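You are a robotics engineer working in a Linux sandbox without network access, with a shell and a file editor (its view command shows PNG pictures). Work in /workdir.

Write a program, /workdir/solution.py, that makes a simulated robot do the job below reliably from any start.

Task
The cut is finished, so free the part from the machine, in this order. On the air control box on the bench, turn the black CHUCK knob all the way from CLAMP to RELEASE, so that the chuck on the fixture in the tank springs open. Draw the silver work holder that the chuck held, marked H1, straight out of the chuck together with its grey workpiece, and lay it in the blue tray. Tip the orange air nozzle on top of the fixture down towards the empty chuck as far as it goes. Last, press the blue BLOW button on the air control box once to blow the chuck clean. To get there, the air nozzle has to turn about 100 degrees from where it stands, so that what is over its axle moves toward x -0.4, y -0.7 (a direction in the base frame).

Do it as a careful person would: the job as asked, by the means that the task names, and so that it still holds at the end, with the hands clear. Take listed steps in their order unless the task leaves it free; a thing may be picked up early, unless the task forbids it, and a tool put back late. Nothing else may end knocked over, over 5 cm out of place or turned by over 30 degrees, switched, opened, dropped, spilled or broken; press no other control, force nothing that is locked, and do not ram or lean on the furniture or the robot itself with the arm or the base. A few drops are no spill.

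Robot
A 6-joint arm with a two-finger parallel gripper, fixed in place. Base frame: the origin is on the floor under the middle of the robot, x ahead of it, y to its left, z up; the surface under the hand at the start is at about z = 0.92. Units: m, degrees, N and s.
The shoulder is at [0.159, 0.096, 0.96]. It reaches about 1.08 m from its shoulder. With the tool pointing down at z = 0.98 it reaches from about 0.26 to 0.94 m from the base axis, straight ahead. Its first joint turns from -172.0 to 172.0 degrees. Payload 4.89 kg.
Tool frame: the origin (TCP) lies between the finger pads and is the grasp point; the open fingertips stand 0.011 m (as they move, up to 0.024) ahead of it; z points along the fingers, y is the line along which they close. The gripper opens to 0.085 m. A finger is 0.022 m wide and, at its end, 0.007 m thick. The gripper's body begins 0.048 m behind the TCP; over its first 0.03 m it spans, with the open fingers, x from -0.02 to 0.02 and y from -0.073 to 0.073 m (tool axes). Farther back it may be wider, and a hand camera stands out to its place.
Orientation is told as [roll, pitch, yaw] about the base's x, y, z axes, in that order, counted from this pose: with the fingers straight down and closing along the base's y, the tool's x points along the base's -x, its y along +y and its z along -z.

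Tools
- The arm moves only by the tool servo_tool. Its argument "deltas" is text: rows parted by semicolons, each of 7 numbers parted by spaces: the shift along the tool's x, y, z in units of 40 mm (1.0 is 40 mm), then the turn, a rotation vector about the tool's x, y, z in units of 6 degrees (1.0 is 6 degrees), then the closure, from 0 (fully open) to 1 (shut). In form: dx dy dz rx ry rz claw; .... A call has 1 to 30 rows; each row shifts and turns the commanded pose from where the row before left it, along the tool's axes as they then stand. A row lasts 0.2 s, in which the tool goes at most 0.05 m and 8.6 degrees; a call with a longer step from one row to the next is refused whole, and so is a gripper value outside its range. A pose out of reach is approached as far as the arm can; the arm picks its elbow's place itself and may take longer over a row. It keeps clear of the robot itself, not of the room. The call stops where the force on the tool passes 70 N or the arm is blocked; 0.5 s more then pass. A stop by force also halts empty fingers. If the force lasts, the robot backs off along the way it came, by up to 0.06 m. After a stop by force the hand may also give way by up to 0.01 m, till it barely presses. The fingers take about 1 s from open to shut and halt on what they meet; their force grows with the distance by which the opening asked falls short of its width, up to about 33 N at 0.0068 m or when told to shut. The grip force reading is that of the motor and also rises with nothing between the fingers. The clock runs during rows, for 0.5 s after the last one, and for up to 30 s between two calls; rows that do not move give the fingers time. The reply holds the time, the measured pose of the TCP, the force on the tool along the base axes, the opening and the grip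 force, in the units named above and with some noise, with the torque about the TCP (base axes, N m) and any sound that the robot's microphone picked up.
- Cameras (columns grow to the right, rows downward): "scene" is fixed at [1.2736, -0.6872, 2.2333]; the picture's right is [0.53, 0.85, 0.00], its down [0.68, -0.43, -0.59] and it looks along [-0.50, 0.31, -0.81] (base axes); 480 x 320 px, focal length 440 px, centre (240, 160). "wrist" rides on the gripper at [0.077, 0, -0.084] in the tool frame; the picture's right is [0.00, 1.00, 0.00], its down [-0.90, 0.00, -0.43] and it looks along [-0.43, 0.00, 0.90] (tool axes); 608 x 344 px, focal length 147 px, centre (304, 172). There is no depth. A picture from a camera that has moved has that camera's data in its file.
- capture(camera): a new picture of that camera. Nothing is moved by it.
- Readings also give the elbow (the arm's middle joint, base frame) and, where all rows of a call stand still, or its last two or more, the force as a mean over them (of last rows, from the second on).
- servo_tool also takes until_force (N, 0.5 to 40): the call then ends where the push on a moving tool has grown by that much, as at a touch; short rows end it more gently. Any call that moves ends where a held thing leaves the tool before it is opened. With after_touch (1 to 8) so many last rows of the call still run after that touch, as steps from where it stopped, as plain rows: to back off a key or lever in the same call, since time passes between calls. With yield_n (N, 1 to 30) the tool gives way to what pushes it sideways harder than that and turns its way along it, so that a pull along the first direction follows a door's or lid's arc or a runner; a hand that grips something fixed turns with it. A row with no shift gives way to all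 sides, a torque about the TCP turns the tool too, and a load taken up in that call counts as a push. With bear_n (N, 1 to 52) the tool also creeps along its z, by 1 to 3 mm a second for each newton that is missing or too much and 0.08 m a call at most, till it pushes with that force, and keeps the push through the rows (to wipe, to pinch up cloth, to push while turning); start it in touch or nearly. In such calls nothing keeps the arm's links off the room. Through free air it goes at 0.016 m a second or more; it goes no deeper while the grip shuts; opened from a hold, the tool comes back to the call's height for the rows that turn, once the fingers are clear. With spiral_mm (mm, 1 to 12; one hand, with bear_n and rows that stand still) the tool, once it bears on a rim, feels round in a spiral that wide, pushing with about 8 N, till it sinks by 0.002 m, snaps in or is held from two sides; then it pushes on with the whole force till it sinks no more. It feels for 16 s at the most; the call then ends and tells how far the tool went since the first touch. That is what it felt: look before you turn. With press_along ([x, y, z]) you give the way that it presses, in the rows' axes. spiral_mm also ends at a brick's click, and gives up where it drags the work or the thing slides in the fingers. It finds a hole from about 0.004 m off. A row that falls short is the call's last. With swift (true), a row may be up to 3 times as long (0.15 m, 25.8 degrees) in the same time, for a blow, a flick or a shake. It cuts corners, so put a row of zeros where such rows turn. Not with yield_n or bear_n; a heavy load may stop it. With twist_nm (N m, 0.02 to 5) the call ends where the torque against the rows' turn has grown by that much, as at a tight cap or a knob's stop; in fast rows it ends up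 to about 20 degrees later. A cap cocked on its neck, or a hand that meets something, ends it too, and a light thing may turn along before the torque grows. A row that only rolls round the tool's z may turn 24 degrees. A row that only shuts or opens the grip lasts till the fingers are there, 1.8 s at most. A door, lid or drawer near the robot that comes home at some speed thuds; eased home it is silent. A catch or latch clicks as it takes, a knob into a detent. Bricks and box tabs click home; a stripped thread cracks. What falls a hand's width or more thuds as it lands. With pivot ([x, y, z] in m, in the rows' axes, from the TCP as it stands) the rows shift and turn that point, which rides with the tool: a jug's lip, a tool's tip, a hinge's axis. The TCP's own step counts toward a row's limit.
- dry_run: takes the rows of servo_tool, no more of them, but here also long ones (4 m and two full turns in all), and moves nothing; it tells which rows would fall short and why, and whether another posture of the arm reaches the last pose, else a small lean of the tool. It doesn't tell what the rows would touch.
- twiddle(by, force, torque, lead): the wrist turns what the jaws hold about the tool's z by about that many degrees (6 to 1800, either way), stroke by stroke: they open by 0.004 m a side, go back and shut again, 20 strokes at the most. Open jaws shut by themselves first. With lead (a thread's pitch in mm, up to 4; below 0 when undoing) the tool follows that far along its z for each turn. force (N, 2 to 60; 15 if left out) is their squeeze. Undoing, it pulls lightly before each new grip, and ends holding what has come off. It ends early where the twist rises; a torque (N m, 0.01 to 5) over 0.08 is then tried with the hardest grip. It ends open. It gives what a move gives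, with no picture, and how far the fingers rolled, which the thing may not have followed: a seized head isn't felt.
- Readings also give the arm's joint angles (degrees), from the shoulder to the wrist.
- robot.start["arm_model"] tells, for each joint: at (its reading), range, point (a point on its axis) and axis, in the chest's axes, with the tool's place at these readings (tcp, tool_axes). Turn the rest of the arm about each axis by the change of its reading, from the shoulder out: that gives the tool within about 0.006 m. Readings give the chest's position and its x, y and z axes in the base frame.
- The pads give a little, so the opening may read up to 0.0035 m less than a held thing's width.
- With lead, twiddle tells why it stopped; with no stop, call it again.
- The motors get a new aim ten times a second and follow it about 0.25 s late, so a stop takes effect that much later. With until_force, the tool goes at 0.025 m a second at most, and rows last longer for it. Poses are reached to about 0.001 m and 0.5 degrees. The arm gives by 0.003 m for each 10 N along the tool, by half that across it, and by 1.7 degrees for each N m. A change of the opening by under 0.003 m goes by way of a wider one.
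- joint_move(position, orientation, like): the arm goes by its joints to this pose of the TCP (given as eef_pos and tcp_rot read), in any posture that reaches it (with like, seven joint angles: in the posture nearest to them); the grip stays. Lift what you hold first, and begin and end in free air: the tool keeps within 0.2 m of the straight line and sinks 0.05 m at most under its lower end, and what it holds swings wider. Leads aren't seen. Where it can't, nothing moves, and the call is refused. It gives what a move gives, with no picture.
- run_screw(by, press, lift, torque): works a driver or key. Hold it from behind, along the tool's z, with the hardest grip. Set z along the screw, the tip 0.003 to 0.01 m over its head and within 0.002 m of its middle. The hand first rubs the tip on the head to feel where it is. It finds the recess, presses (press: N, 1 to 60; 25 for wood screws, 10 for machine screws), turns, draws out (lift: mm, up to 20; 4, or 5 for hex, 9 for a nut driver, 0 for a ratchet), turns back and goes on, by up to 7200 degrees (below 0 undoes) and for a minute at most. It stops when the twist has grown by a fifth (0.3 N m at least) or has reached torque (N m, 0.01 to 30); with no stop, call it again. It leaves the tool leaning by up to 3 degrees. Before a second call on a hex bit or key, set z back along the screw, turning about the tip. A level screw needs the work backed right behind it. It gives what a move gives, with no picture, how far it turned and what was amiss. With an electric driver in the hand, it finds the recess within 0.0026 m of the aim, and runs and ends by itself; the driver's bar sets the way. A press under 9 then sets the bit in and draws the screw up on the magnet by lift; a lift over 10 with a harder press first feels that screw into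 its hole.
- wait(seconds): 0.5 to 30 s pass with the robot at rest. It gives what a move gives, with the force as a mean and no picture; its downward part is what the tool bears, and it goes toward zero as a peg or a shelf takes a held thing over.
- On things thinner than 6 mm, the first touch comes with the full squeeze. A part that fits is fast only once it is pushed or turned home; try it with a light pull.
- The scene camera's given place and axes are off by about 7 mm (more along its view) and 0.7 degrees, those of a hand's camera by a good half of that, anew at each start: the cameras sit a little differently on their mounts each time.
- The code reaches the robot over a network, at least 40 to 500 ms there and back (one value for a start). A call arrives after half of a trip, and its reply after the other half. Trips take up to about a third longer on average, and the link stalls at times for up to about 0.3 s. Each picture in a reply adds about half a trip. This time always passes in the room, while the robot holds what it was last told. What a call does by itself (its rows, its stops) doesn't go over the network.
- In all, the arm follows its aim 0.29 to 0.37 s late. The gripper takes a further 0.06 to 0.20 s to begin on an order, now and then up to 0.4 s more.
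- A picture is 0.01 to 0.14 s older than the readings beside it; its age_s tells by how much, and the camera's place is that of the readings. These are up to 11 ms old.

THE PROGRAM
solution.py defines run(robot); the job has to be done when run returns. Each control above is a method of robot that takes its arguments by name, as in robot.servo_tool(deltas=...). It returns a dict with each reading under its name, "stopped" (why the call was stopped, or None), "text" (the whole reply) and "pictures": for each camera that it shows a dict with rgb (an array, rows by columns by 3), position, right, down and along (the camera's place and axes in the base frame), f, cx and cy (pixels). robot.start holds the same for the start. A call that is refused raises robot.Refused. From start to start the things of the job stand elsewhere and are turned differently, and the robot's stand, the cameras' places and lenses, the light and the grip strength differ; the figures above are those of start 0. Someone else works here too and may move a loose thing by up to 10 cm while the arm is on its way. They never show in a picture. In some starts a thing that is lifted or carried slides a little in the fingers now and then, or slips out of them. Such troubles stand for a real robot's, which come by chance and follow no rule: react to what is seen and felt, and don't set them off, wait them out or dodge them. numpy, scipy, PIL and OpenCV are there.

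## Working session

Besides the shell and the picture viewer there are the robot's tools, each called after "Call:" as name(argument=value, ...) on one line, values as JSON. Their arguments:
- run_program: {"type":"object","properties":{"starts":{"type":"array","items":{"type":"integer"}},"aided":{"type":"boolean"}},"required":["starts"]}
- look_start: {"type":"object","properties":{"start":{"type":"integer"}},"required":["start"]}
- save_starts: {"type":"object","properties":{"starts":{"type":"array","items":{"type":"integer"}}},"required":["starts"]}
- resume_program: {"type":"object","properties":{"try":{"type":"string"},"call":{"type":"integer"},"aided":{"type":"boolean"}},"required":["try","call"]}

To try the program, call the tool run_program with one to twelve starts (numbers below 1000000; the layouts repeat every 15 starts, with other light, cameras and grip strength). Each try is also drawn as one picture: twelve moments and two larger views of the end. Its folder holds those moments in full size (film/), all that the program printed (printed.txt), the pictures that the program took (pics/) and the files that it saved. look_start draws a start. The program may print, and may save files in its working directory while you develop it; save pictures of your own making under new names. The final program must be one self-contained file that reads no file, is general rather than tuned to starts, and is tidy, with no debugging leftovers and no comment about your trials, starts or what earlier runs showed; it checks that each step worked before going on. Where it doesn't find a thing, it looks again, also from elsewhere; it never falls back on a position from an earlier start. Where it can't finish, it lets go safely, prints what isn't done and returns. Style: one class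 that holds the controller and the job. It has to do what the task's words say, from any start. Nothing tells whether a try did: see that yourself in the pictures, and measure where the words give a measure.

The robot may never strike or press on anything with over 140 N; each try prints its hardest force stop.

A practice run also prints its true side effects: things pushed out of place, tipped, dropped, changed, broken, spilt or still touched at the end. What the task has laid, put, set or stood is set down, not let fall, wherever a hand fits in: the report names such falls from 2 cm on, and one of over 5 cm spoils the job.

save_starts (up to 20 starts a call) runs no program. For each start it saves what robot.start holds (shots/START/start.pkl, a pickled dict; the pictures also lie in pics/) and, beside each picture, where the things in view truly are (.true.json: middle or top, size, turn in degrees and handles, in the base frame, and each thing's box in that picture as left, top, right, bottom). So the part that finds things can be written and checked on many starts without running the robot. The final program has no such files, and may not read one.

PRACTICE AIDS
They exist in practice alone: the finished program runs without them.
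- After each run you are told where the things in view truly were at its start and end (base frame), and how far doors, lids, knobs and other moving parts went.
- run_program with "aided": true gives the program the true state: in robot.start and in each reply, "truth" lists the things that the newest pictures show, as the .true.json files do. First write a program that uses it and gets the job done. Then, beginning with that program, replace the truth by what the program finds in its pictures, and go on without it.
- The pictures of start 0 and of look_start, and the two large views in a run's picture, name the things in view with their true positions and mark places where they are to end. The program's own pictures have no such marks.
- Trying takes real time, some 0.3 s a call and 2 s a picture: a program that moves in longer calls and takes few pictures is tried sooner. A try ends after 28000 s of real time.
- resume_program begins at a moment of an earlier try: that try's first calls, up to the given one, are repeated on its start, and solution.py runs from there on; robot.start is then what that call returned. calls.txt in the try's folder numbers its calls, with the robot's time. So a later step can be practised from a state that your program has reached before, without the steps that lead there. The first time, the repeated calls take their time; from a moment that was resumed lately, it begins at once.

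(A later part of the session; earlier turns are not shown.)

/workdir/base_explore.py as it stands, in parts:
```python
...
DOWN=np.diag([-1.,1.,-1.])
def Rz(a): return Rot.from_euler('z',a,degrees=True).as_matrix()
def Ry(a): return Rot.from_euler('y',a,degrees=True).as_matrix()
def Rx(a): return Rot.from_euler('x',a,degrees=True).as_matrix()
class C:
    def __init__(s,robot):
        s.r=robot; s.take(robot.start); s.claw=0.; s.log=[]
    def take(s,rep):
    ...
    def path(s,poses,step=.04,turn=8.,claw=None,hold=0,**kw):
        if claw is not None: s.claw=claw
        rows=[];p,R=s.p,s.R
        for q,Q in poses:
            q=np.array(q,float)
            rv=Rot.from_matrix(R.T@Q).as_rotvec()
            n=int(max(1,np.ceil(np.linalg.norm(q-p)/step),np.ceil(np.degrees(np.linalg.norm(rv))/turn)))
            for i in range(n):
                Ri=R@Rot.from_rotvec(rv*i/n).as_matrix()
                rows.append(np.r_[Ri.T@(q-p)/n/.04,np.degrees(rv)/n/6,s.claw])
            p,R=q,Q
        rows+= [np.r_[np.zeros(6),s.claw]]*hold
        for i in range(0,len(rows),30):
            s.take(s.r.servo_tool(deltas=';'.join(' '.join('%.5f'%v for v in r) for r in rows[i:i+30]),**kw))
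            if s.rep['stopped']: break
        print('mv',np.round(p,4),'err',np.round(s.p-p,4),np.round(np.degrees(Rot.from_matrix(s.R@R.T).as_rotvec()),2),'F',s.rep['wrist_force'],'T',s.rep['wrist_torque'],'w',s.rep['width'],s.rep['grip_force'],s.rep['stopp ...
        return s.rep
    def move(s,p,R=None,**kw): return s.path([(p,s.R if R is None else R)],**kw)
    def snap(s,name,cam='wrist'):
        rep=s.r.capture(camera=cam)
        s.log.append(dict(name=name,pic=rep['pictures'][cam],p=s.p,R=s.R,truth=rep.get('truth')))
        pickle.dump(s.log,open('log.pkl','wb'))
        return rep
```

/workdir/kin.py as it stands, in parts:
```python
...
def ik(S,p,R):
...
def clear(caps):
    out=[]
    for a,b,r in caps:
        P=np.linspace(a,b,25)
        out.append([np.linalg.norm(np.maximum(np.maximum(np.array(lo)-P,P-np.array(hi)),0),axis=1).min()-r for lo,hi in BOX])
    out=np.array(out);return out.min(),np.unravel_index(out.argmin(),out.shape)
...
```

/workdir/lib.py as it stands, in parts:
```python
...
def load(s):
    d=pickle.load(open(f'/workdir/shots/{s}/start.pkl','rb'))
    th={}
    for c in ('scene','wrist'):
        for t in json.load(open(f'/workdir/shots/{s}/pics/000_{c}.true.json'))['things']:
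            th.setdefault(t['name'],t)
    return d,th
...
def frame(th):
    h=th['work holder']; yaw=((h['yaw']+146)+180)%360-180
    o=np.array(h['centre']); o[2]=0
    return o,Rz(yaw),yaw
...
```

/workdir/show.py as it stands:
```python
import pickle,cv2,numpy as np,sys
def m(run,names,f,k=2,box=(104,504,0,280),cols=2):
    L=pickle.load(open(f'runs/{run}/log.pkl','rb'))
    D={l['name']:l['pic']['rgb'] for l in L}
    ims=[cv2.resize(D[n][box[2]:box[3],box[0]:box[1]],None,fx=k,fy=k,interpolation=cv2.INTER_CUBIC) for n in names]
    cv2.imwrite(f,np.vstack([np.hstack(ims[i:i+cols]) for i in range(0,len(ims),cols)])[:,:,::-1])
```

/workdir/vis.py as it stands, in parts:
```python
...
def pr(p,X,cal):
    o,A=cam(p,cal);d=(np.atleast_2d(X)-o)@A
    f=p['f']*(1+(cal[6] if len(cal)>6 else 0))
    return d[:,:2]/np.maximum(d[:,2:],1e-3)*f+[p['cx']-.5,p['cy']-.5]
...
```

View /workdir/pics/a.png

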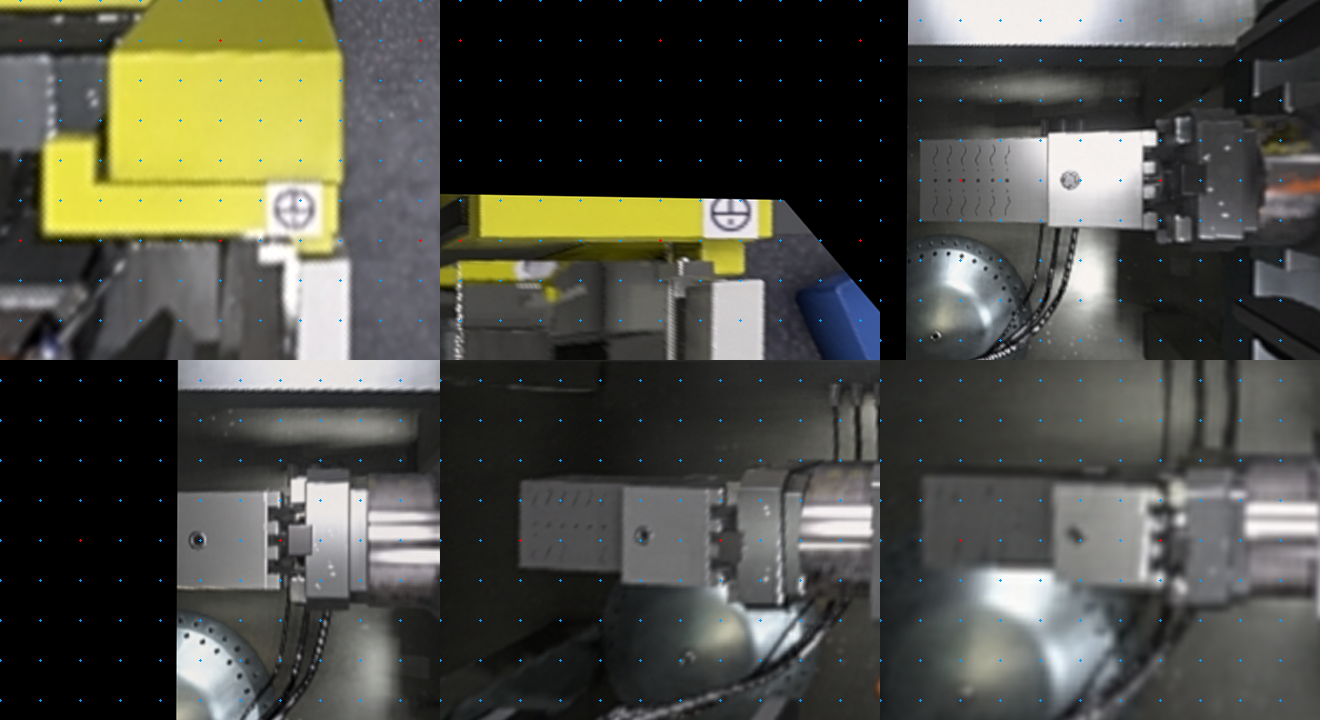

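```bash
cd /workdir; tail -3 runs/004_start9/calls.txt | cut -c1-150; python3 - <<'E'
s=open('base_explore.py').read()
s=s.replace("s.claw=0.; s.log=[]","s.claw=0.; s.log=[]; s.cp,s.cR=s.p,s.R; s.o=np.zeros(3); s.M=np.eye(3)")
s=s.replace("rows=[];p,R=s.p,s.R","rows=[];p,R=s.cp,s.cR")
a=s.index("        print('mv'");b=s.index("        return s.rep\n")
s=s[:a]+'''        s.cp,s.cR=(s.p,s.R) if s.rep['stopped'] else (p,R)
        r=s.rep;f=lambda v,k=1,n=1:np.round(s.M.T@np.array(v)*k,n).tolist()
        extra=[l for l in r['text'].split('\\n') if l.split(':')[0] not in ('t','eef_pos','tcp_rot','wrist_force','wrist_torque','width','grip_force','joint angles','elbow','chest position','chest axes','mean force',"joints allow a turn about the tool's z of")]
        print(f(p-s.o,1000),'e',f(s.p-p,1000),f(Rot.from_matrix(s.R@R.T).as_rotvec(),57.3),'F',f(r.get('mean force',r['wrist_force'])),'T',f(r['wrist_torque'],1,2),'w',r['width'],r['grip_force'],*extra)
'''+s[b:]
s=s.replace("s.R if R is None","s.cR if R is None")
open('base_explore.py','w').write(s)
E
cat base_explore.py > solution.py; cat >> solution.py <<'E'
def run(robot):
    c=C(robot)
    o=np.array([.812,.045,0]); M=Rz(45); c.o,c.M=o,M
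    W=lambda x,y,z:o+M@np.array([x,y,z])
    def O(az,t=0,roll=0): return M@Rz(az)@Ry(-t)@DOWN@Rz(roll)
    def G(t,out=0,up=0): return W(0,.011-out,.915)+M@Rx(t)@np.array([0,-.057,.003+up]),O(90,t)
    c.move(*G(7.4,0,.06)); c.move(*G(7.4),step=.015,hold=2); c.snap('g0')
    c.move(c.cp,claw=1,hold=2); c.snap('g1')
    for t in (5,2.5,0): c.move(*G(t),hold=2)
    for out in (.005,.015,.03,.045,.06,.075): c.move(*G(0,out),until_force=20,hold=2)
    c.snap('g2')
    c.move(c.cp+[0,0,.1],step=.02,hold=2); c.snap('g3'); c.snap('s1','scene')
    c.move(W(-.1,-.05,1.23),step=.03)
    c.move(W(-.14,.6,1.23),O(24),step=.03,hold=2); c.snap('t0')
    T=W(-.14,.799,0)
    c.move(T+[0,0,1.1],step=.03,hold=2); c.snap('t1')
    c.move(T+[0,0,1.0],step=.03,hold=2); c.snap('t2'); c.snap('s2','scene')
    c.move(T+[0,0,.94],step=.003,until_force=4)
    c.move(c.cp,hold=2)
    c.move(c.cp,claw=.1,hold=2)
    c.move(T+[0,0,1.08],claw=0,hold=2); c.snap('t3')
    c.move(W(-.14,.6,1.23),O(0))
    c.move(W(-.08,.05,1.23),O(0))
    ax=np.array([.7705,.2164,-.6]);ax/=np.linalg.norm(ax);R=O(15.7,53.1)
    P=W(0,.1203,.988)
    def N(deg,r=.03):
        a=np.radians(44+deg);d=np.array([-np.cos(a),-np.sin(a),0]);t=np.array([np.sin(a),-np.cos(a),0])
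        return P+R@(r*d-.0055*t+[-.011,.007*np.clip(np.cos(a)*3,-1,1),-.012])
    c.move(N(-10)+[0,0,.05],R); c.snap('n0')
    c.move(N(-10),step=.02,hold=2); c.snap('n1')
    for a in range(0,121,10):
        r=c.move(N(a),hold=2,until_force=12)
        if a in(50,100): c.snap('n%d'%a)
        if r['stopped'] or np.linalg.norm(r['wrist_force'])>20: break
    c.snap('s3','scene')
    c.move(N(80)); c.move(c.cp+[0,0,.06],hold=2); c.snap('n3')
    c.move(W(.02,.1,1.05),O(0),claw=0,hold=2); c.snap('n4')
E
sed -i 's/c.move(N(-10)+\[0,0,.05\],R); /c.move(N(-10)+[0,0,.05],R,claw=1); /' solution.py
```

```text
57 90.8 s servo_tool
58 92.2 s servo_tool
59 92.6 s capture
```

Call:
resume_program(try="004_start9", call=59, aided=true)

```text
start 9: the program ran to its end; ended at 188 s after 57 calls; force stops 0; side effects: none; picture: runs/005_start9/film.png
truly, at the start (base frame, m): chuck valve middle [0.307, 0.762, 0.982], turned to 90.0 degrees (shut 0.0, open 90.0); work holder middle [0.812, 0.045, 0.915], turned -101.0 degrees; finished parts tray top [0.148, 0.511, 0.923], turned -111.0 degrees; air nozzle middle [0.737, 0.13, 0.994], turned to 0.0 degrees (shut 0.0, open 100.0); blow button middle [0.347, 0.709, 0.977], slid to -0.0 (shut 0.0, open 0.005)
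truly, at the end (base frame, m): chuck valve middle [0.306, 0.762, 0.982], turned to -0.0 degrees (shut 0.0, open 90.0); work holder middle [0.163, 0.549, 0.949], turned -111.0 degrees; air nozzle middle [0.731, 0.122, 0.981], turned to 100.0 degrees (shut 0.0, open 100.0); blow button middle [0.347, 0.709, 0.977], slid to -0.0 (shut 0.0, open 0.005); chuck middle [0.782, 0.075, 0.915], turned to -0.0 degrees (shut 0.0, open 360.0)
truly, parts that move: chuck valve turns from 0 (shut) to 90 (open) degrees: 90 at the start, -0 to 90 on the way, -0 at the end; air nozzle turns from 0 (shut) to 100 (open) degrees: 0 at the start, 0 to 100 on the way, 100 at the end; blow button slides from 0 (shut) to 5 (open) mm: -0 at the start, -0 to -0 on the way, -0 at the end; air supply valve turns from 0 (shut) to 90 (open) degrees: 90 at the start, 90 to 90 on the way, 90 at the end; top drawer slides from 0 (shut) to 420 (open) mm: 0 at the start, 0 to 0 on the way, 0 at the end; second drawer slides from 0 (shut) to 420 (open) mm: 0 at the start, 0 to 0 on the way, 0 at the end; chuck turns from 0 (shut) to 360 (open) degrees: -0 at the start, -0 to -0 on the way, -0 at the end; clamp screw turns from 0 (shut) to 180 (open) degrees: 0 at the start, 0 to 0 on the way, 0 at the end
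runk or arm so far: 64 N stops so far: 2
[12.3, 105.5, 1018.5] e [1.9, 0.7, -0.3] [-0.1, 0.1, 0.0] F [1.8, 0.4, 1.2] T [-0.01, -0.06, 0.0] w 0.0002 15.7 hardest press of base, trunk or arm so far: 64 N stops so far: 2
[10.8, 101.0, 1014.8] e [2.0, 0.5, 0.1] [-0.1, 0.1, -0.1] F [0.5, 1.0, 0.9] T [0.01, -0.02, 0.0] w 0.0002 16.0 hardest press of base, trunk or arm so far: 64 N stops so far: 2
[9.4, 94.8, 1010.9] e [2.2, 0.1, -0.2] [-0.1, 0.1, 0.0] F [0.2, 0.4, 0.4] T [0.01, -0.01, 0.02] w 0.0002 15.6 hardest press of base, trunk or arm so far: 64 N stops so far: 2
[7.7, 89.5, 1006.7] e [1.8, 0.2, -0.5] [-0.0, 0.1, -0.0] F [1.0, 0.5, 1.3] T [-0.03, -0.03, 0.03] w 0.0002 15.4 hardest press of base, trunk or arm so far: 64 N stops so far: 2
[5.6, 85.0, 1002.5] e [2.2, 0.9, 0.0] [-0.1, 0.1, 0.0] F [0.5, 0.2, 1.5] T [-0.01, -0.02, -0.03] w 0.0002 15.6 hardest press of base, trunk or arm so far: 64 N stops so far: 2
[2.9, 83.0, 998.3] e [2.0, 0.6, -0.5] [-0.1, 0.1, -0.1] F [1.2, 0.3, 1.4] T [0.01, 0.01, -0.04] w 0.0002 15.2 hardest press of base, trunk or arm so far: 64 N stops so far: 2
[-0.5, 83.9, 994.2] e [1.9, 0.0, -0.4] [-0.1, 0.1, -0.1] F [1.8, -2.9, 0.7] T [-0.03, -0.03, -0.01] w 0.0002 16.2 hardest press of base, trunk or arm so far: 64 N stops so far: 2
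[-3.9, 85.6, 990.5] e [2.1, -0.5, -0.7] [-0.1, 0.2, -0.1] F [0.5, -2.4, 1.1] T [-0.01, -0.01, 0.0] w 0.0002 15.5 hardest press of base, trunk or arm so far: 64 N stops so far: 2
[-7.2, 88.1, 987.2] e [3.6, -1.4, 0.8] [-0.3, -0.1, -0.2] F [6.3, -7.3, 3.2] T [-0.04, -0.04, -0.1] w 0.0002 15.7 hardest press of base, trunk or arm so far: 64 N stops so far: 2
[-10.3, 91.3, 984.4] e [6.6, -4.7, 3.7] [-0.6, -0.4, -0.5] F [15.5, -16.5, 9.1] T [-0.03, -0.01, -0.01] w 0.0002 15.5 hardest press of base, trunk or arm so far: 64 N stops so far: 2 stopped in row 3: the force on the tool changed by as much as was asked; the commanded pose now lies on the row's line, as far along as the tool got
[-0.5, 83.9, 994.2] e [-0.2, 0.3, 0.6] [-0.0, -0.0, 0.1] F [-0.5, -0.1, -0.4] T [-0.04, -0.01, 0.01] w 0.0002 15.8 hardest press of base, trunk or arm so far: 64 N stops so far: 2
[-0.5, 83.9, 1054.2] e [-0.2, 0.2, 0.7] [-0.0, -0.0, 0.1] F [0.2, -0.2, 0.2] T [-0.04, 0.0, -0.03] w 0.0002 15.7 hardest press of base, trunk or arm so far: 64 N stops so far: 2
[20.0, 100.0, 1050.0] e [-0.3, 0.7, 1.0] [0.0, 0.0, 0.3] F [-0.3, 0.0, -0.1] T [-0.01, 0.02, 0.01] w 0.0853 0.1 hardest press of base, trunk or arm so far: 64 N stops so far: 2
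```

```bash
cd /workdir; head -28 runs/005_start9/printed.txt | sed 's/hardest press of base, trunk or arm so far/HP/' | cut -c1-330; python3 -c "
from show import *
m('005_start9',['g1','g2','t0','t1','t2','t3','n100','n3','n4'],'pics/a.png',1,(64,544,0,320),3)
m('005_start9',['s1','s2','s3'],'pics/c.png',1,(0,480,0,320),3)
import cv2,numpy as np
cv2.imwrite('pics/a.png',np.vstack([cv2.imread('pics/a.png'),cv2.imread('pics/c.png')]))
"
```

```text
[-0.0, -53.6, 970.1] e [-0.6, 0.9, -1.8] [0.1, 0.0, 0.1] F [0.3, 0.1, 0.6] T [0.02, -0.01, -0.03] w 0.0849 0.0
[-0.0, -45.9, 910.6] e [-0.0, 0.7, -0.9] [0.0, -0.0, 0.1] F [0.0, -0.1, -0.3] T [0.05, 0.01, -0.01] w 0.0849 0.0
[-0.0, -45.9, 910.6] e [-0.0, 0.7, -0.9] [0.0, -0.0, 0.1] F [0.0, -0.0, 0.1] T [0.02, -0.04, -0.01] w 0.0498 20.9
[-0.0, -46.0, 913.0] e [0.0, 1.2, -2.9] [0.6, -0.2, 0.1] F [0.4, -0.4, -3.7] T [0.16, 0.01, -0.01] w 0.0498 20.6
[-0.0, -46.1, 915.5] e [0.2, 0.5, -2.9] [0.2, -0.1, 0.1] F [-0.2, -0.3, -6.6] T [0.04, -0.0, 0.01] w 0.0498 20.4
[-0.0, -46.0, 918.0] e [0.5, 0.5, -2.8] [0.2, -0.1, 0.1] F [-0.5, -0.1, -7.1] T [0.06, 0.03, 0.01] w 0.0498 20.7
[-0.0, -51.0, 918.0] e [0.5, 0.2, -1.5] [0.2, -0.1, 0.1] F [-0.0, -0.1, -6.8] T [0.02, -0.02, -0.02] w 0.0498 20.7
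[-0.0, -61.0, 918.0] e [0.4, 0.5, -1.1] [0.2, -0.1, 0.1] F [-0.1, -0.1, -7.1] T [-0.06, 0.03, -0.02] w 0.0498 21.0
[0.0, -76.0, 918.0] e [0.7, 0.2, -1.0] [0.2, -0.1, 0.1] F [-0.3, -0.2, -7.3] T [0.01, 0.05, 0.0] w 0.0498 20.4
[-0.0, -91.0, 918.0] e [0.8, 0.3, -1.2] [0.2, -0.1, 0.1] F [0.0, -0.1, -7.1] T [-0.01, -0.01, 0.01] w 0.0498 20.6
[0.0, -106.0, 918.0] e [-5.0, 15.7, 10.1] [0.1, -0.3, 0.2] F [-1.1, -0.4, -7.8] T [0.04, -0.01, 0.04] w 0.0498 21.5 the upper arm leant on something, up to 72 N HP: 64 N stops so far: 1 stopped in row 2: the arm was blocked; the commanded pose is now the measured one
[0.0, -121.0, 918.0] e [-9.9, 22.6, 18.3] [-0.2, -0.6, 0.2] F [-0.7, -0.7, -7.0] T [0.01, -0.01, 0.02] w 0.0498 21.0 the upper arm leant on something, up to 61 N HP: 64 N stops so far: 2 stopped in row 1: the arm was blocked (upper arm on something outside); the commanded pose is now the measured one
[-9.9, -98.4, 1036.3] e [0.5, -0.2, -0.1] [0.1, 0.0, 0.0] F [0.0, 0.3, -6.8] T [0.05, 0.01, -0.01] w 0.0498 20.6 HP: 64 N stops so far: 2
[-100.0, -50.0, 1230.0] e [1.4, -0.6, 0.0] [0.1, 0.1, -0.0] F [-0.4, -0.3, -7.5] T [0.02, 0.01, 0.01] w 0.0498 21.0 HP: 64 N stops so far: 2
[-140.0, 600.0, 1230.0] e [-0.5, -0.6, 0.4] [0.1, 0.0, -0.1] F [-0.0, 0.9, -7.0] T [0.02, -0.04, 0.0] w 0.0498 21.2 HP: 64 N stops so far: 2
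[-140.0, 799.0, 1100.0] e [-0.8, -0.0, -0.7] [0.1, 0.0, -0.1] F [0.2, 0.7, -7.2] T [0.01, -0.04, 0.02] w 0.0498 21.5 HP: 64 N stops so far: 2
[-140.0, 799.0, 1000.0] e [-0.6, 0.5, -0.3] [0.0, 0.0, -0.1] F [0.2, 0.1, -7.7] T [-0.01, -0.01, -0.01] w 0.0498 20.4 HP: 64 N stops so far: 2
[-140.0, 799.0, 940.0] e [-0.9, -0.5, 11.5] [0.0, 0.0, -0.1] F [0.6, 0.1, -5.5] T [0.01, -0.02, -0.02] w 0.0498 20.2 HP: 64 N stops so far: 2 stopped in row 19: the force on the tool changed by as much as was asked; the commanded pose now lies on the row's line, as far along as the tool got
[-140.9, 798.5, 951.5] e [0.0, 0.0, 0.0] [0.0, 0.0, 0.0] F [-0.1, -0.2, -6.1] T [-0.01, -0.02, -0.03] w 0.0498 20.7 HP: 64 N stops so far: 2
[-140.9, 798.5, 951.5] e [0.0, 0.0, 0.0] [0.0, 0.0, 0.0] F [-0.0, 0.1, -0.9] T [-0.02, 0.04, 0.02] w 0.0768 0.0 HP: 64 N stops so far: 2
[-140.0, 799.0, 1080.0] e [0.7, -1.0, -0.7] [0.0, 0.0, 0.0] F [-0.6, -0.4, 0.4] T [0.03, -0.01, 0.01] w 0.085 0.1 HP: 64 N stops so far: 2
[-140.0, 600.0, 1230.0] e [2.2, -0.0, -1.4] [0.0, 0.0, 0.1] F [0.8, -0.5, -0.5] T [-0.04, 0.03, -0.03] w 0.085 0.1 HP: 64 N stops so far: 2
[-80.0, 50.0, 1230.0] e [1.8, -0.4, -0.9] [0.2, 0.0, 0.2] F [0.2, 0.2, -0.4] T [0.02, 0.05, -0.01] w 0.085 0.0 HP: 64 N stops so far: 2
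[14.7, 119.0, 1076.4] e [2.5, 0.6, 0.3] [-0.1, 0.2, 0.0] F [-0.1, 0.8, 0.3] T [0.01, -0.03, 0.01] w 0.0002 15.6 HP: 64 N stops so far: 2
[14.7, 119.0, 1026.4] e [2.1, 0.6, -0.6] [-0.1, 0.1, 0.0] F [0.1, 0.0, -0.2] T [-0.01, -0.04, 0.02] w 0.0002 15.8 HP: 64 N stops so far: 2
[14.5, 114.1, 1024.3] e [1.8, 0.7, -0.5] [-0.1, 0.1, 0.0] F [0.1, -0.2, -0.0] T [0.02, -0.04, -0.02] w 0.0002 15.9 HP: 64 N stops so far: 2
[13.7, 109.6, 1021.7] e [2.2, 0.3, -0.9] [-0.1, 0.1, 0.0] F [1.1, 0.5, 1.2] T [0.01, 0.01, -0.01] w 0.0002 15.7 HP: 64 N stops so far: 2
[12.3, 105.5, 1018.5] e [1.9, 0.7, -0.3] [-0.1, 0.1, 0.0] F [1.8, 0.4, 1.2] T [-0.01, -0.06, 0.0] w 0.0002 15.7 HP: 64 N stops so far: 2
```

View /workdir/pics/a.png

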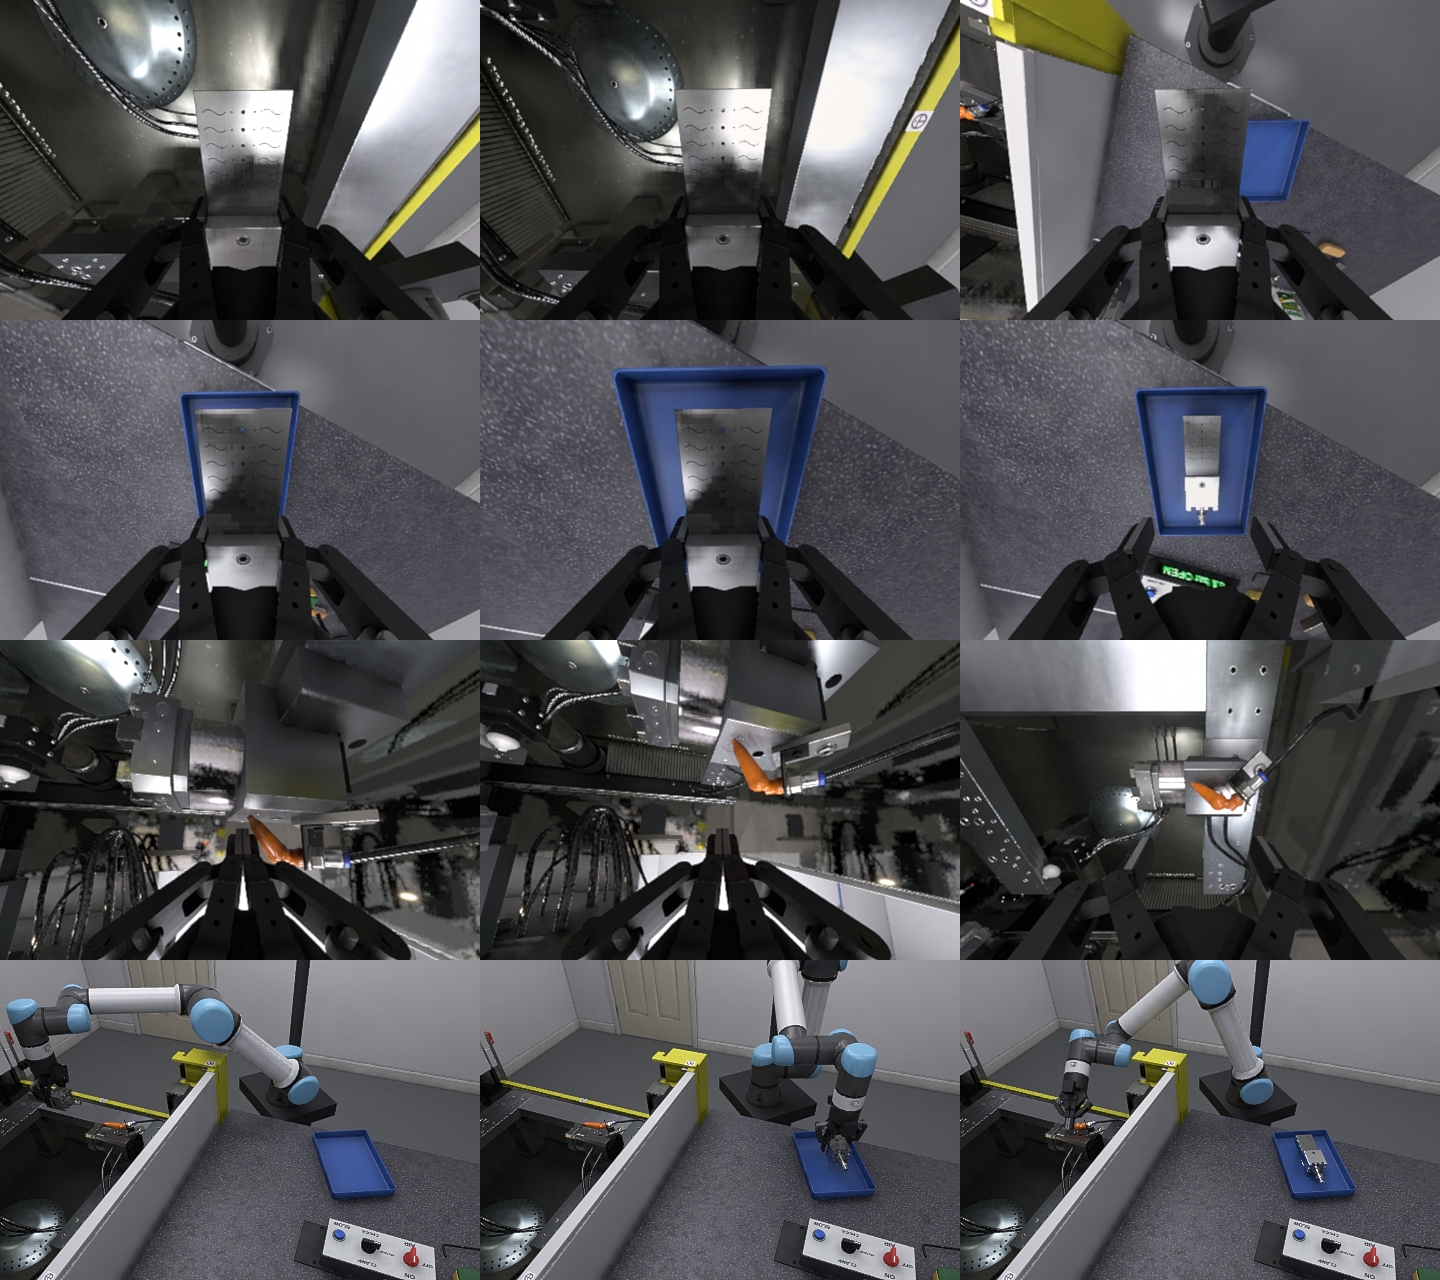

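```bash
cd /workdir; sed -i 's/^BOX=.*/BOX=[((-.295,.21,0),(-.2,.362,1.13)),((-.21,.33,0),(.66,.372,1.118)),((.14,-.6,1.23),(.8,.05,1.64)),((-.27,.37,0),(1,2,.95)),((-.29,-.8,0),(-.22,.3,.84))]/' kin.py; cat > k3.py <<'E'
from kin import *
def S_(s):
    d,th=load(s);o,M,y=frame(th);return M.T@(np.array([.06,0,.96])-o)
S=S_(9)
for p in ((.0008,-.0907,.9168),(-.005,-.0903,.9281),(-.0099,-.0984,.9363),(0,-.1,.917),(0,-.106,.917),(0,-.046,.91)):
    r=ik(S,np.array(p),Rz(90)@DOWN);print(p,round(r[0],3),[round(clear([c])[0]*1000) for c in r[1]],r[1][0][1].round(3))
for s in range(15):
    S=S_(s);row=[]
    for t in (0,10,20,30,40):
        c=[];m=[]
        for p,tt in (((0,-.046,.91),7.4),((0,-.115,.917),0)):
            r=ik(S,np.array(p),Rz(90)@Ry(t-tt)@DOWN);c.append(clear(r[1])[0]);m.append(r[0])
        row.append('%4d/%4d q5 %d q6 %d'%(min(m)*1000,min(c)*1000,r[3],r[4]))
    r=ik(S,np.array([-.007,.088,.987]),Rz(15.7)@Ry(-53)@DOWN)
    print(s,' | '.join(row),'nozzle %d %d q5 %d q6 %d'%(r[0]*1000,clear(r[1])[0]*1000,r[3],r[4]))
E
python3 k3.py
```

```text
(0.0008, -0.0907, 0.9168) 0.084 [-10, 48, 65, 166, 114, 106] [-0.268  0.312  1.238]
(-0.005, -0.0903, 0.9281) 0.085 [-4, 54, 72, 168, 115, 108] [-0.272  0.314  1.244]
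(-0.0099, -0.0984, 0.9363) 0.08 [-5, 53, 75, 169, 117, 111] [-0.274  0.31   1.243]
(0, -0.1, 0.917) 0.078 [-15, 42, 64, 166, 115, 107] [-0.267  0.305  1.232]
(0, -0.106, 0.917) 0.073 [-20, 37, 62, 166, 115, 107] [-0.266  0.301  1.227]
(0, -0.046, 0.91) 0.117 [19, 74, 68, 172, 118, 110] [-0.277  0.341  1.264]
0  205/  34 q5 90 q6 -136 |  232/  40 q5 97 q6 -134 |  257/  44 q5 104 q6 -133 |  280/  43 q5 112 q6 -132 |  297/  38 q5 121 q6 -133 nozzle 456 62 q5 42 q6 -54
1  124/  76 q5 90 q6 -131 |  148/  85 q5 97 q6 -129 |  170/  90 q5 106 q6 -127 |  190/  89 q5 114 q6 -127 |  205/  82 q5 123 q6 -128 nozzle 368 76 q5 47 q6 -44
2  116/  71 q5 90 q6 -131 |  140/  81 q5 97 q6 -129 |  163/  86 q5 105 q6 -128 |  183/  85 q5 114 q6 -128 |  199/  79 q5 122 q6 -129 nozzle 361 75 q5 46 q6 -45
3  147/  37 q5 90 q6 -137 |  175/  44 q5 96 q6 -135 |  201/  48 q5 104 q6 -134 |  224/  48 q5 112 q6 -134 |  242/  42 q5 120 q6 -136 nozzle 397 60 q5 42 q6 -56
4   76/ -20 q5 90 q6 -146 |  110/   0 q5 95 q6 -144 |  141/  15 q5 101 q6 -144 |  168/  23 q5 108 q6 -144 |  189/  18 q5 114 q6 -146 nozzle 323 45 q5 38 q6 -72
5  159/  84 q5 90 q6 -129 |  182/  92 q5 97 q6 -127 |  203/  95 q5 106 q6 -125 |  221/  94 q5 115 q6 -125 |  236/  88 q5 124 q6 -125 nozzle 401 80 q5 48 q6 -41
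6   47/   4 q5 90 q6 -139 |   77/  24 q5 96 q6 -138 |  105/  35 q5 103 q6 -137 |  129/  38 q5 111 q6 -138 |  148/  28 q5 118 q6 -139 nozzle 297 57 q5 41 q6 -59
7  183/  69 q5 90 q6 -131 |  207/  76 q5 97 q6 -129 |  229/  80 q5 106 q6 -127 |  248/  79 q5 114 q6 -127 |  264/  73 q5 123 q6 -127 nozzle 428 75 q5 46 q6 -45
8  191/  73 q5 90 q6 -130 |  214/  79 q5 97 q6 -128 |  235/  83 q5 106 q6 -126 |  254/  82 q5 114 q6 -126 |  270/  76 q5 123 q6 -126 nozzle 435 77 q5 47 q6 -43
9   66/ -25 q5 90 q6 -146 |  100/  -1 q5 95 q6 -145 |  131/  15 q5 101 q6 -145 |  158/  24 q5 108 q6 -145 |  180/  13 q5 114 q6 -147 nozzle 312 44 q5 38 q6 -73
10  145/  10 q5 90 q6 -141 |  175/  17 q5 96 q6 -140 |  204/  21 q5 103 q6 -139 |  229/  22 q5 110 q6 -139 |  249/  17 q5 117 q6 -140 nozzle 396 51 q5 39 q6 -64
11   47/   4 q5 90 q6 -139 |   77/  24 q5 96 q6 -138 |  105/  35 q5 103 q6 -137 |  129/  38 q5 111 q6 -138 |  148/  28 q5 118 q6 -139 nozzle 297 57 q5 41 q6 -59
12  313/  30 q5 90 q6 -130 |  335/  37 q5 97 q6 -127 |  355/  41 q5 106 q6 -125 |  373/  42 q5 115 q6 -123 |  388/  38 q5 124 q6 -123 nozzle 558 70 q5 47 q6 -44
13  225/  74 q5 90 q6 -128 |  246/  81 q5 98 q6 -126 |  266/  84 q5 106 q6 -124 |  284/  84 q5 115 q6 -123 |  298/  78 q5 124 q6 -123 nozzle 466 81 q5 49 q6 -40
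14  191/  73 q5 90 q6 -130 |  214/  79 q5 97 q6 -128 |  235/  83 q5 106 q6 -126 |  254/  82 q5 114 q6 -126 |  270/  76 q5 123 q6 -126 nozzle 435 77 q5 47 q6 -43
```

Call:
save_starts(starts=[20,21,22,23,24,25,26,27,28,29,30,31,32,33,34,35,36,37,38,39])

```text
shots/20: start.pkl, pics/000_scene.true.json, pics/000_wrist.true.json
shots/21: start.pkl, pics/000_scene.true.json, pics/000_wrist.true.json
shots/22: start.pkl, pics/000_scene.true.json, pics/000_wrist.true.json
shots/23: start.pkl, pics/000_scene.true.json, pics/000_wrist.true.json
shots/24: start.pkl, pics/000_scene.true.json, pics/000_wrist.true.json
shots/25: start.pkl, pics/000_scene.true.json, pics/000_wrist.true.json
shots/26: start.pkl, pics/000_scene.true.json, pics/000_wrist.true.json
shots/27: start.pkl, pics/000_scene.true.json, pics/000_wrist.true.json
shots/28: start.pkl, pics/000_scene.true.json, pics/000_wrist.true.json
shots/29: start.pkl, pics/000_scene.true.json, pics/000_wrist.true.json
shots/30: start.pkl, pics/000_scene.true.json, pics/000_wrist.true.json
shots/31: start.pkl, pics/000_scene.true.json, pics/000_wrist.true.json
shots/32: start.pkl, pics/000_scene.true.json, pics/000_wrist.true.json
shots/33: start.pkl, pics/000_scene.true.json, pics/000_wrist.true.json
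shots/34: start.pkl, pics/000_scene.true.json, pics/000_wrist.true.json
shots/35: start.pkl, pics/000_scene.true.json, pics/000_wrist.true.json
shots/36: start.pkl, pics/000_scene.true.json, pics/000_wrist.true.json
shots/37: start.pkl, pics/000_scene.true.json, pics/000_wrist.true.json
shots/38: start.pkl, pics/000_scene.true.json, pics/000_wrist.true.json
shots/39: start.pkl, pics/000_scene.true.json, pics/000_wrist.true.json
```

Call:
save_starts(starts=[40,41,42,43,44,45,46,47,48,49,50,51,52,53,54,55,56,57,58,59])

```text
shots/40: start.pkl, pics/000_scene.true.json, pics/000_wrist.true.json
shots/41: start.pkl, pics/000_scene.true.json, pics/000_wrist.true.json
shots/42: start.pkl, pics/000_scene.true.json, pics/000_wrist.true.json
shots/43: start.pkl, pics/000_scene.true.json, pics/000_wrist.true.json
shots/44: start.pkl, pics/000_scene.true.json, pics/000_wrist.true.json
shots/45: start.pkl, pics/000_scene.true.json, pics/000_wrist.true.json
shots/46: start.pkl, pics/000_scene.true.json, pics/000_wrist.true.json
shots/47: start.pkl, pics/000_scene.true.json, pics/000_wrist.true.json
shots/48: start.pkl, pics/000_scene.true.json, pics/000_wrist.true.json
shots/49: start.pkl, pics/000_scene.true.json, pics/000_wrist.true.json
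shots/50: start.pkl, pics/000_scene.true.json, pics/000_wrist.true.json
shots/51: start.pkl, pics/000_scene.true.json, pics/000_wrist.true.json
shots/52: start.pkl, pics/000_scene.true.json, pics/000_wrist.true.json
shots/53: start.pkl, pics/000_scene.true.json, pics/000_wrist.true.json
shots/54: start.pkl, pics/000_scene.true.json, pics/000_wrist.true.json
shots/55: start.pkl, pics/000_scene.true.json, pics/000_wrist.true.json
shots/56: start.pkl, pics/000_scene.true.json, pics/000_wrist.true.json
shots/57: start.pkl, pics/000_scene.true.json, pics/000_wrist.true.json
shots/58: start.pkl, pics/000_scene.true.json, pics/000_wrist.true.json
shots/59: start.pkl, pics/000_scene.true.json, pics/000_wrist.true.json
```

Call:
save_starts(starts=[60,61,62,63,64,65,66,67,68,69,70,71,72,73,74,75,76,77,78,79])

```text
shots/60: start.pkl, pics/000_scene.true.json, pics/000_wrist.true.json
shots/61: start.pkl, pics/000_scene.true.json, pics/000_wrist.true.json
shots/62: start.pkl, pics/000_scene.true.json, pics/000_wrist.true.json
shots/63: start.pkl, pics/000_scene.true.json, pics/000_wrist.true.json
shots/64: start.pkl, pics/000_scene.true.json, pics/000_wrist.true.json
shots/65: start.pkl, pics/000_scene.true.json, pics/000_wrist.true.json
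shots/66: start.pkl, pics/000_scene.true.json, pics/000_wrist.true.json
shots/67: start.pkl, pics/000_scene.true.json, pics/000_wrist.true.json
shots/68: start.pkl, pics/000_scene.true.json, pics/000_wrist.true.json
shots/69: start.pkl, pics/000_scene.true.json, pics/000_wrist.true.json
shots/70: start.pkl, pics/000_scene.true.json, pics/000_wrist.true.json
shots/71: start.pkl, pics/000_scene.true.json, pics/000_wrist.true.json
shots/72: start.pkl, pics/000_scene.true.json, pics/000_wrist.true.json
shots/73: start.pkl, pics/000_scene.true.json, pics/000_wrist.true.json
shots/74: start.pkl, pics/000_scene.true.json, pics/000_wrist.true.json
shots/75: start.pkl, pics/000_scene.true.json, pics/000_wrist.true.json
shots/76: start.pkl, pics/000_scene.true.json, pics/000_wrist.true.json
shots/77: start.pkl, pics/000_scene.true.json, pics/000_wrist.true.json
shots/78: start.pkl, pics/000_scene.true.json, pics/000_wrist.true.json
shots/79: start.pkl, pics/000_scene.true.json, pics/000_wrist.true.json
```

```bash
cd /workdir; cat > col.py <<'E'
from vis import *
pts=dict(nozzle=(.009,.112,.996),red=(.149,.952,.985),button=(.141,.799,.982),cap=(-.26,.3,1.13),rail=(-.248,0,.825),plate=(.175,.82,.97),plate2=(.125,.91,.97),knob=(.149,.864,.982),bench=(.1,.65,.92),wall=(0,.355,1.118),tray=None)
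out={k:[] for k in pts};tiles=[];tiles2=[]
for s in range(80):
    d,th=load(s);o,M,y=frame(th);p=d['pictures']['scene']
    im=p['rgb'].astype(np.float32);f=im.reshape(-1,3);f=f[(f.min(1)>30)&(f.max(1)<240)];g=np.median(f/f.mean(1)[:,None],0)
    hsv=cv2.cvtColor(im/g/255,cv2.COLOR_RGB2HSV)
    for k,X in pts.items():
        if X is None and 'finished parts tray' not in th: continue
        X=th['finished parts tray']['top'] if X is None else o+M@X
        u,v=pr(p,X,np.zeros(6))[0].round().astype(int)
        if not(5<=u<475 and 5<=v<315): continue
        w=hsv[v-5:v+6,u-5:u+6].reshape(-1,3)
        out[k].append(np.median(w[np.argsort(-w[:,1]*w[:,2])[:9]],0) if k in('nozzle','red','button','cap','rail','tray') else hsv[v,u])
    if s>=20:
      for T,X,r in ((tiles,pts['nozzle'],24),(tiles2,(.149,.88,.97),48)):
        T.append(cv2.resize(cv2.getRectSubPix(cv2.copyMakeBorder(p['rgb'],60,60,60,60,0),(2*r,2*r),tuple(pr(p,o+M@X,np.zeros(6))[0]+60)),(96,96)))
for k,v in out.items():
    v=np.array(v);v[:,0]=(v[:,0]+60)%360-60;print(k,len(v),[np.percentile(v[:,i],[0,5,50,95,100]).round(2).tolist() for i in range(3)])
cv2.imwrite('pics/a.png',np.vstack([np.hstack(T[i:i+15]) for T in (tiles,tiles2) for i in range(0,60,15)])[:,:,::-1])
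E
python3 col.py
```

```text
nozzle 80 [[21.97, 24.26, 26.69, 28.96, 29.66], [0.6, 0.68, 0.79, 0.86, 0.89], [0.57, 0.63, 0.79, 0.93, 0.98]]
red 80 [[0.93, 1.29, 2.03, 3.14, 4.15], [0.46, 0.57, 0.77, 0.85, 0.9], [0.33, 0.37, 0.55, 0.78, 0.92]]
button 80 [[220.76, 221.3, 222.93, 225.31, 226.22], [0.36, 0.45, 0.6, 0.69, 0.71], [0.42, 0.45, 0.67, 0.87, 0.91]]
cap 80 [[55.8, 57.0, 57.87, 59.38, 60.49], [0.54, 0.6, 0.67, 0.73, 0.76], [0.59, 0.67, 0.79, 0.95, 0.98]]
rail 78 [[55.28, 56.77, 57.85, 59.26, 59.79], [0.49, 0.51, 0.6, 0.67, 0.74], [0.56, 0.65, 0.77, 0.94, 0.98]]
plate 80 [[-27.54, 28.49, 103.17, 208.25, 225.4], [0.0, 0.0, 0.01, 0.03, 0.05], [0.63, 0.66, 0.77, 0.96, 0.99]]
plate2 80 [[-4.86, 30.51, 83.28, 193.19, 242.94], [0.0, 0.0, 0.01, 0.03, 0.24], [0.07, 0.62, 0.77, 0.94, 0.96]]
knob 80 [[-42.82, -17.57, 63.7, 207.16, 282.09], [0.0, 0.01, 0.03, 0.18, 0.4], [0.0, 0.05, 0.19, 0.79, 0.95]]
bench 80 [[-52.58, 220.85, 248.05, 275.17, 285.55], [0.0, 0.02, 0.05, 0.08, 0.1], [0.24, 0.26, 0.34, 0.48, 0.94]]
wall 80 [[-47.23, 7.54, 46.25, 252.85, 297.92], [0.0, 0.01, 0.02, 0.06, 0.2], [0.17, 0.28, 0.8, 0.98, 1.01]]
tray 80 [[220.51, 220.81, 221.79, 223.11, 223.38], [0.42, 0.49, 0.56, 0.64, 0.66], [0.47, 0.52, 0.6, 0.72, 0.75]]
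```

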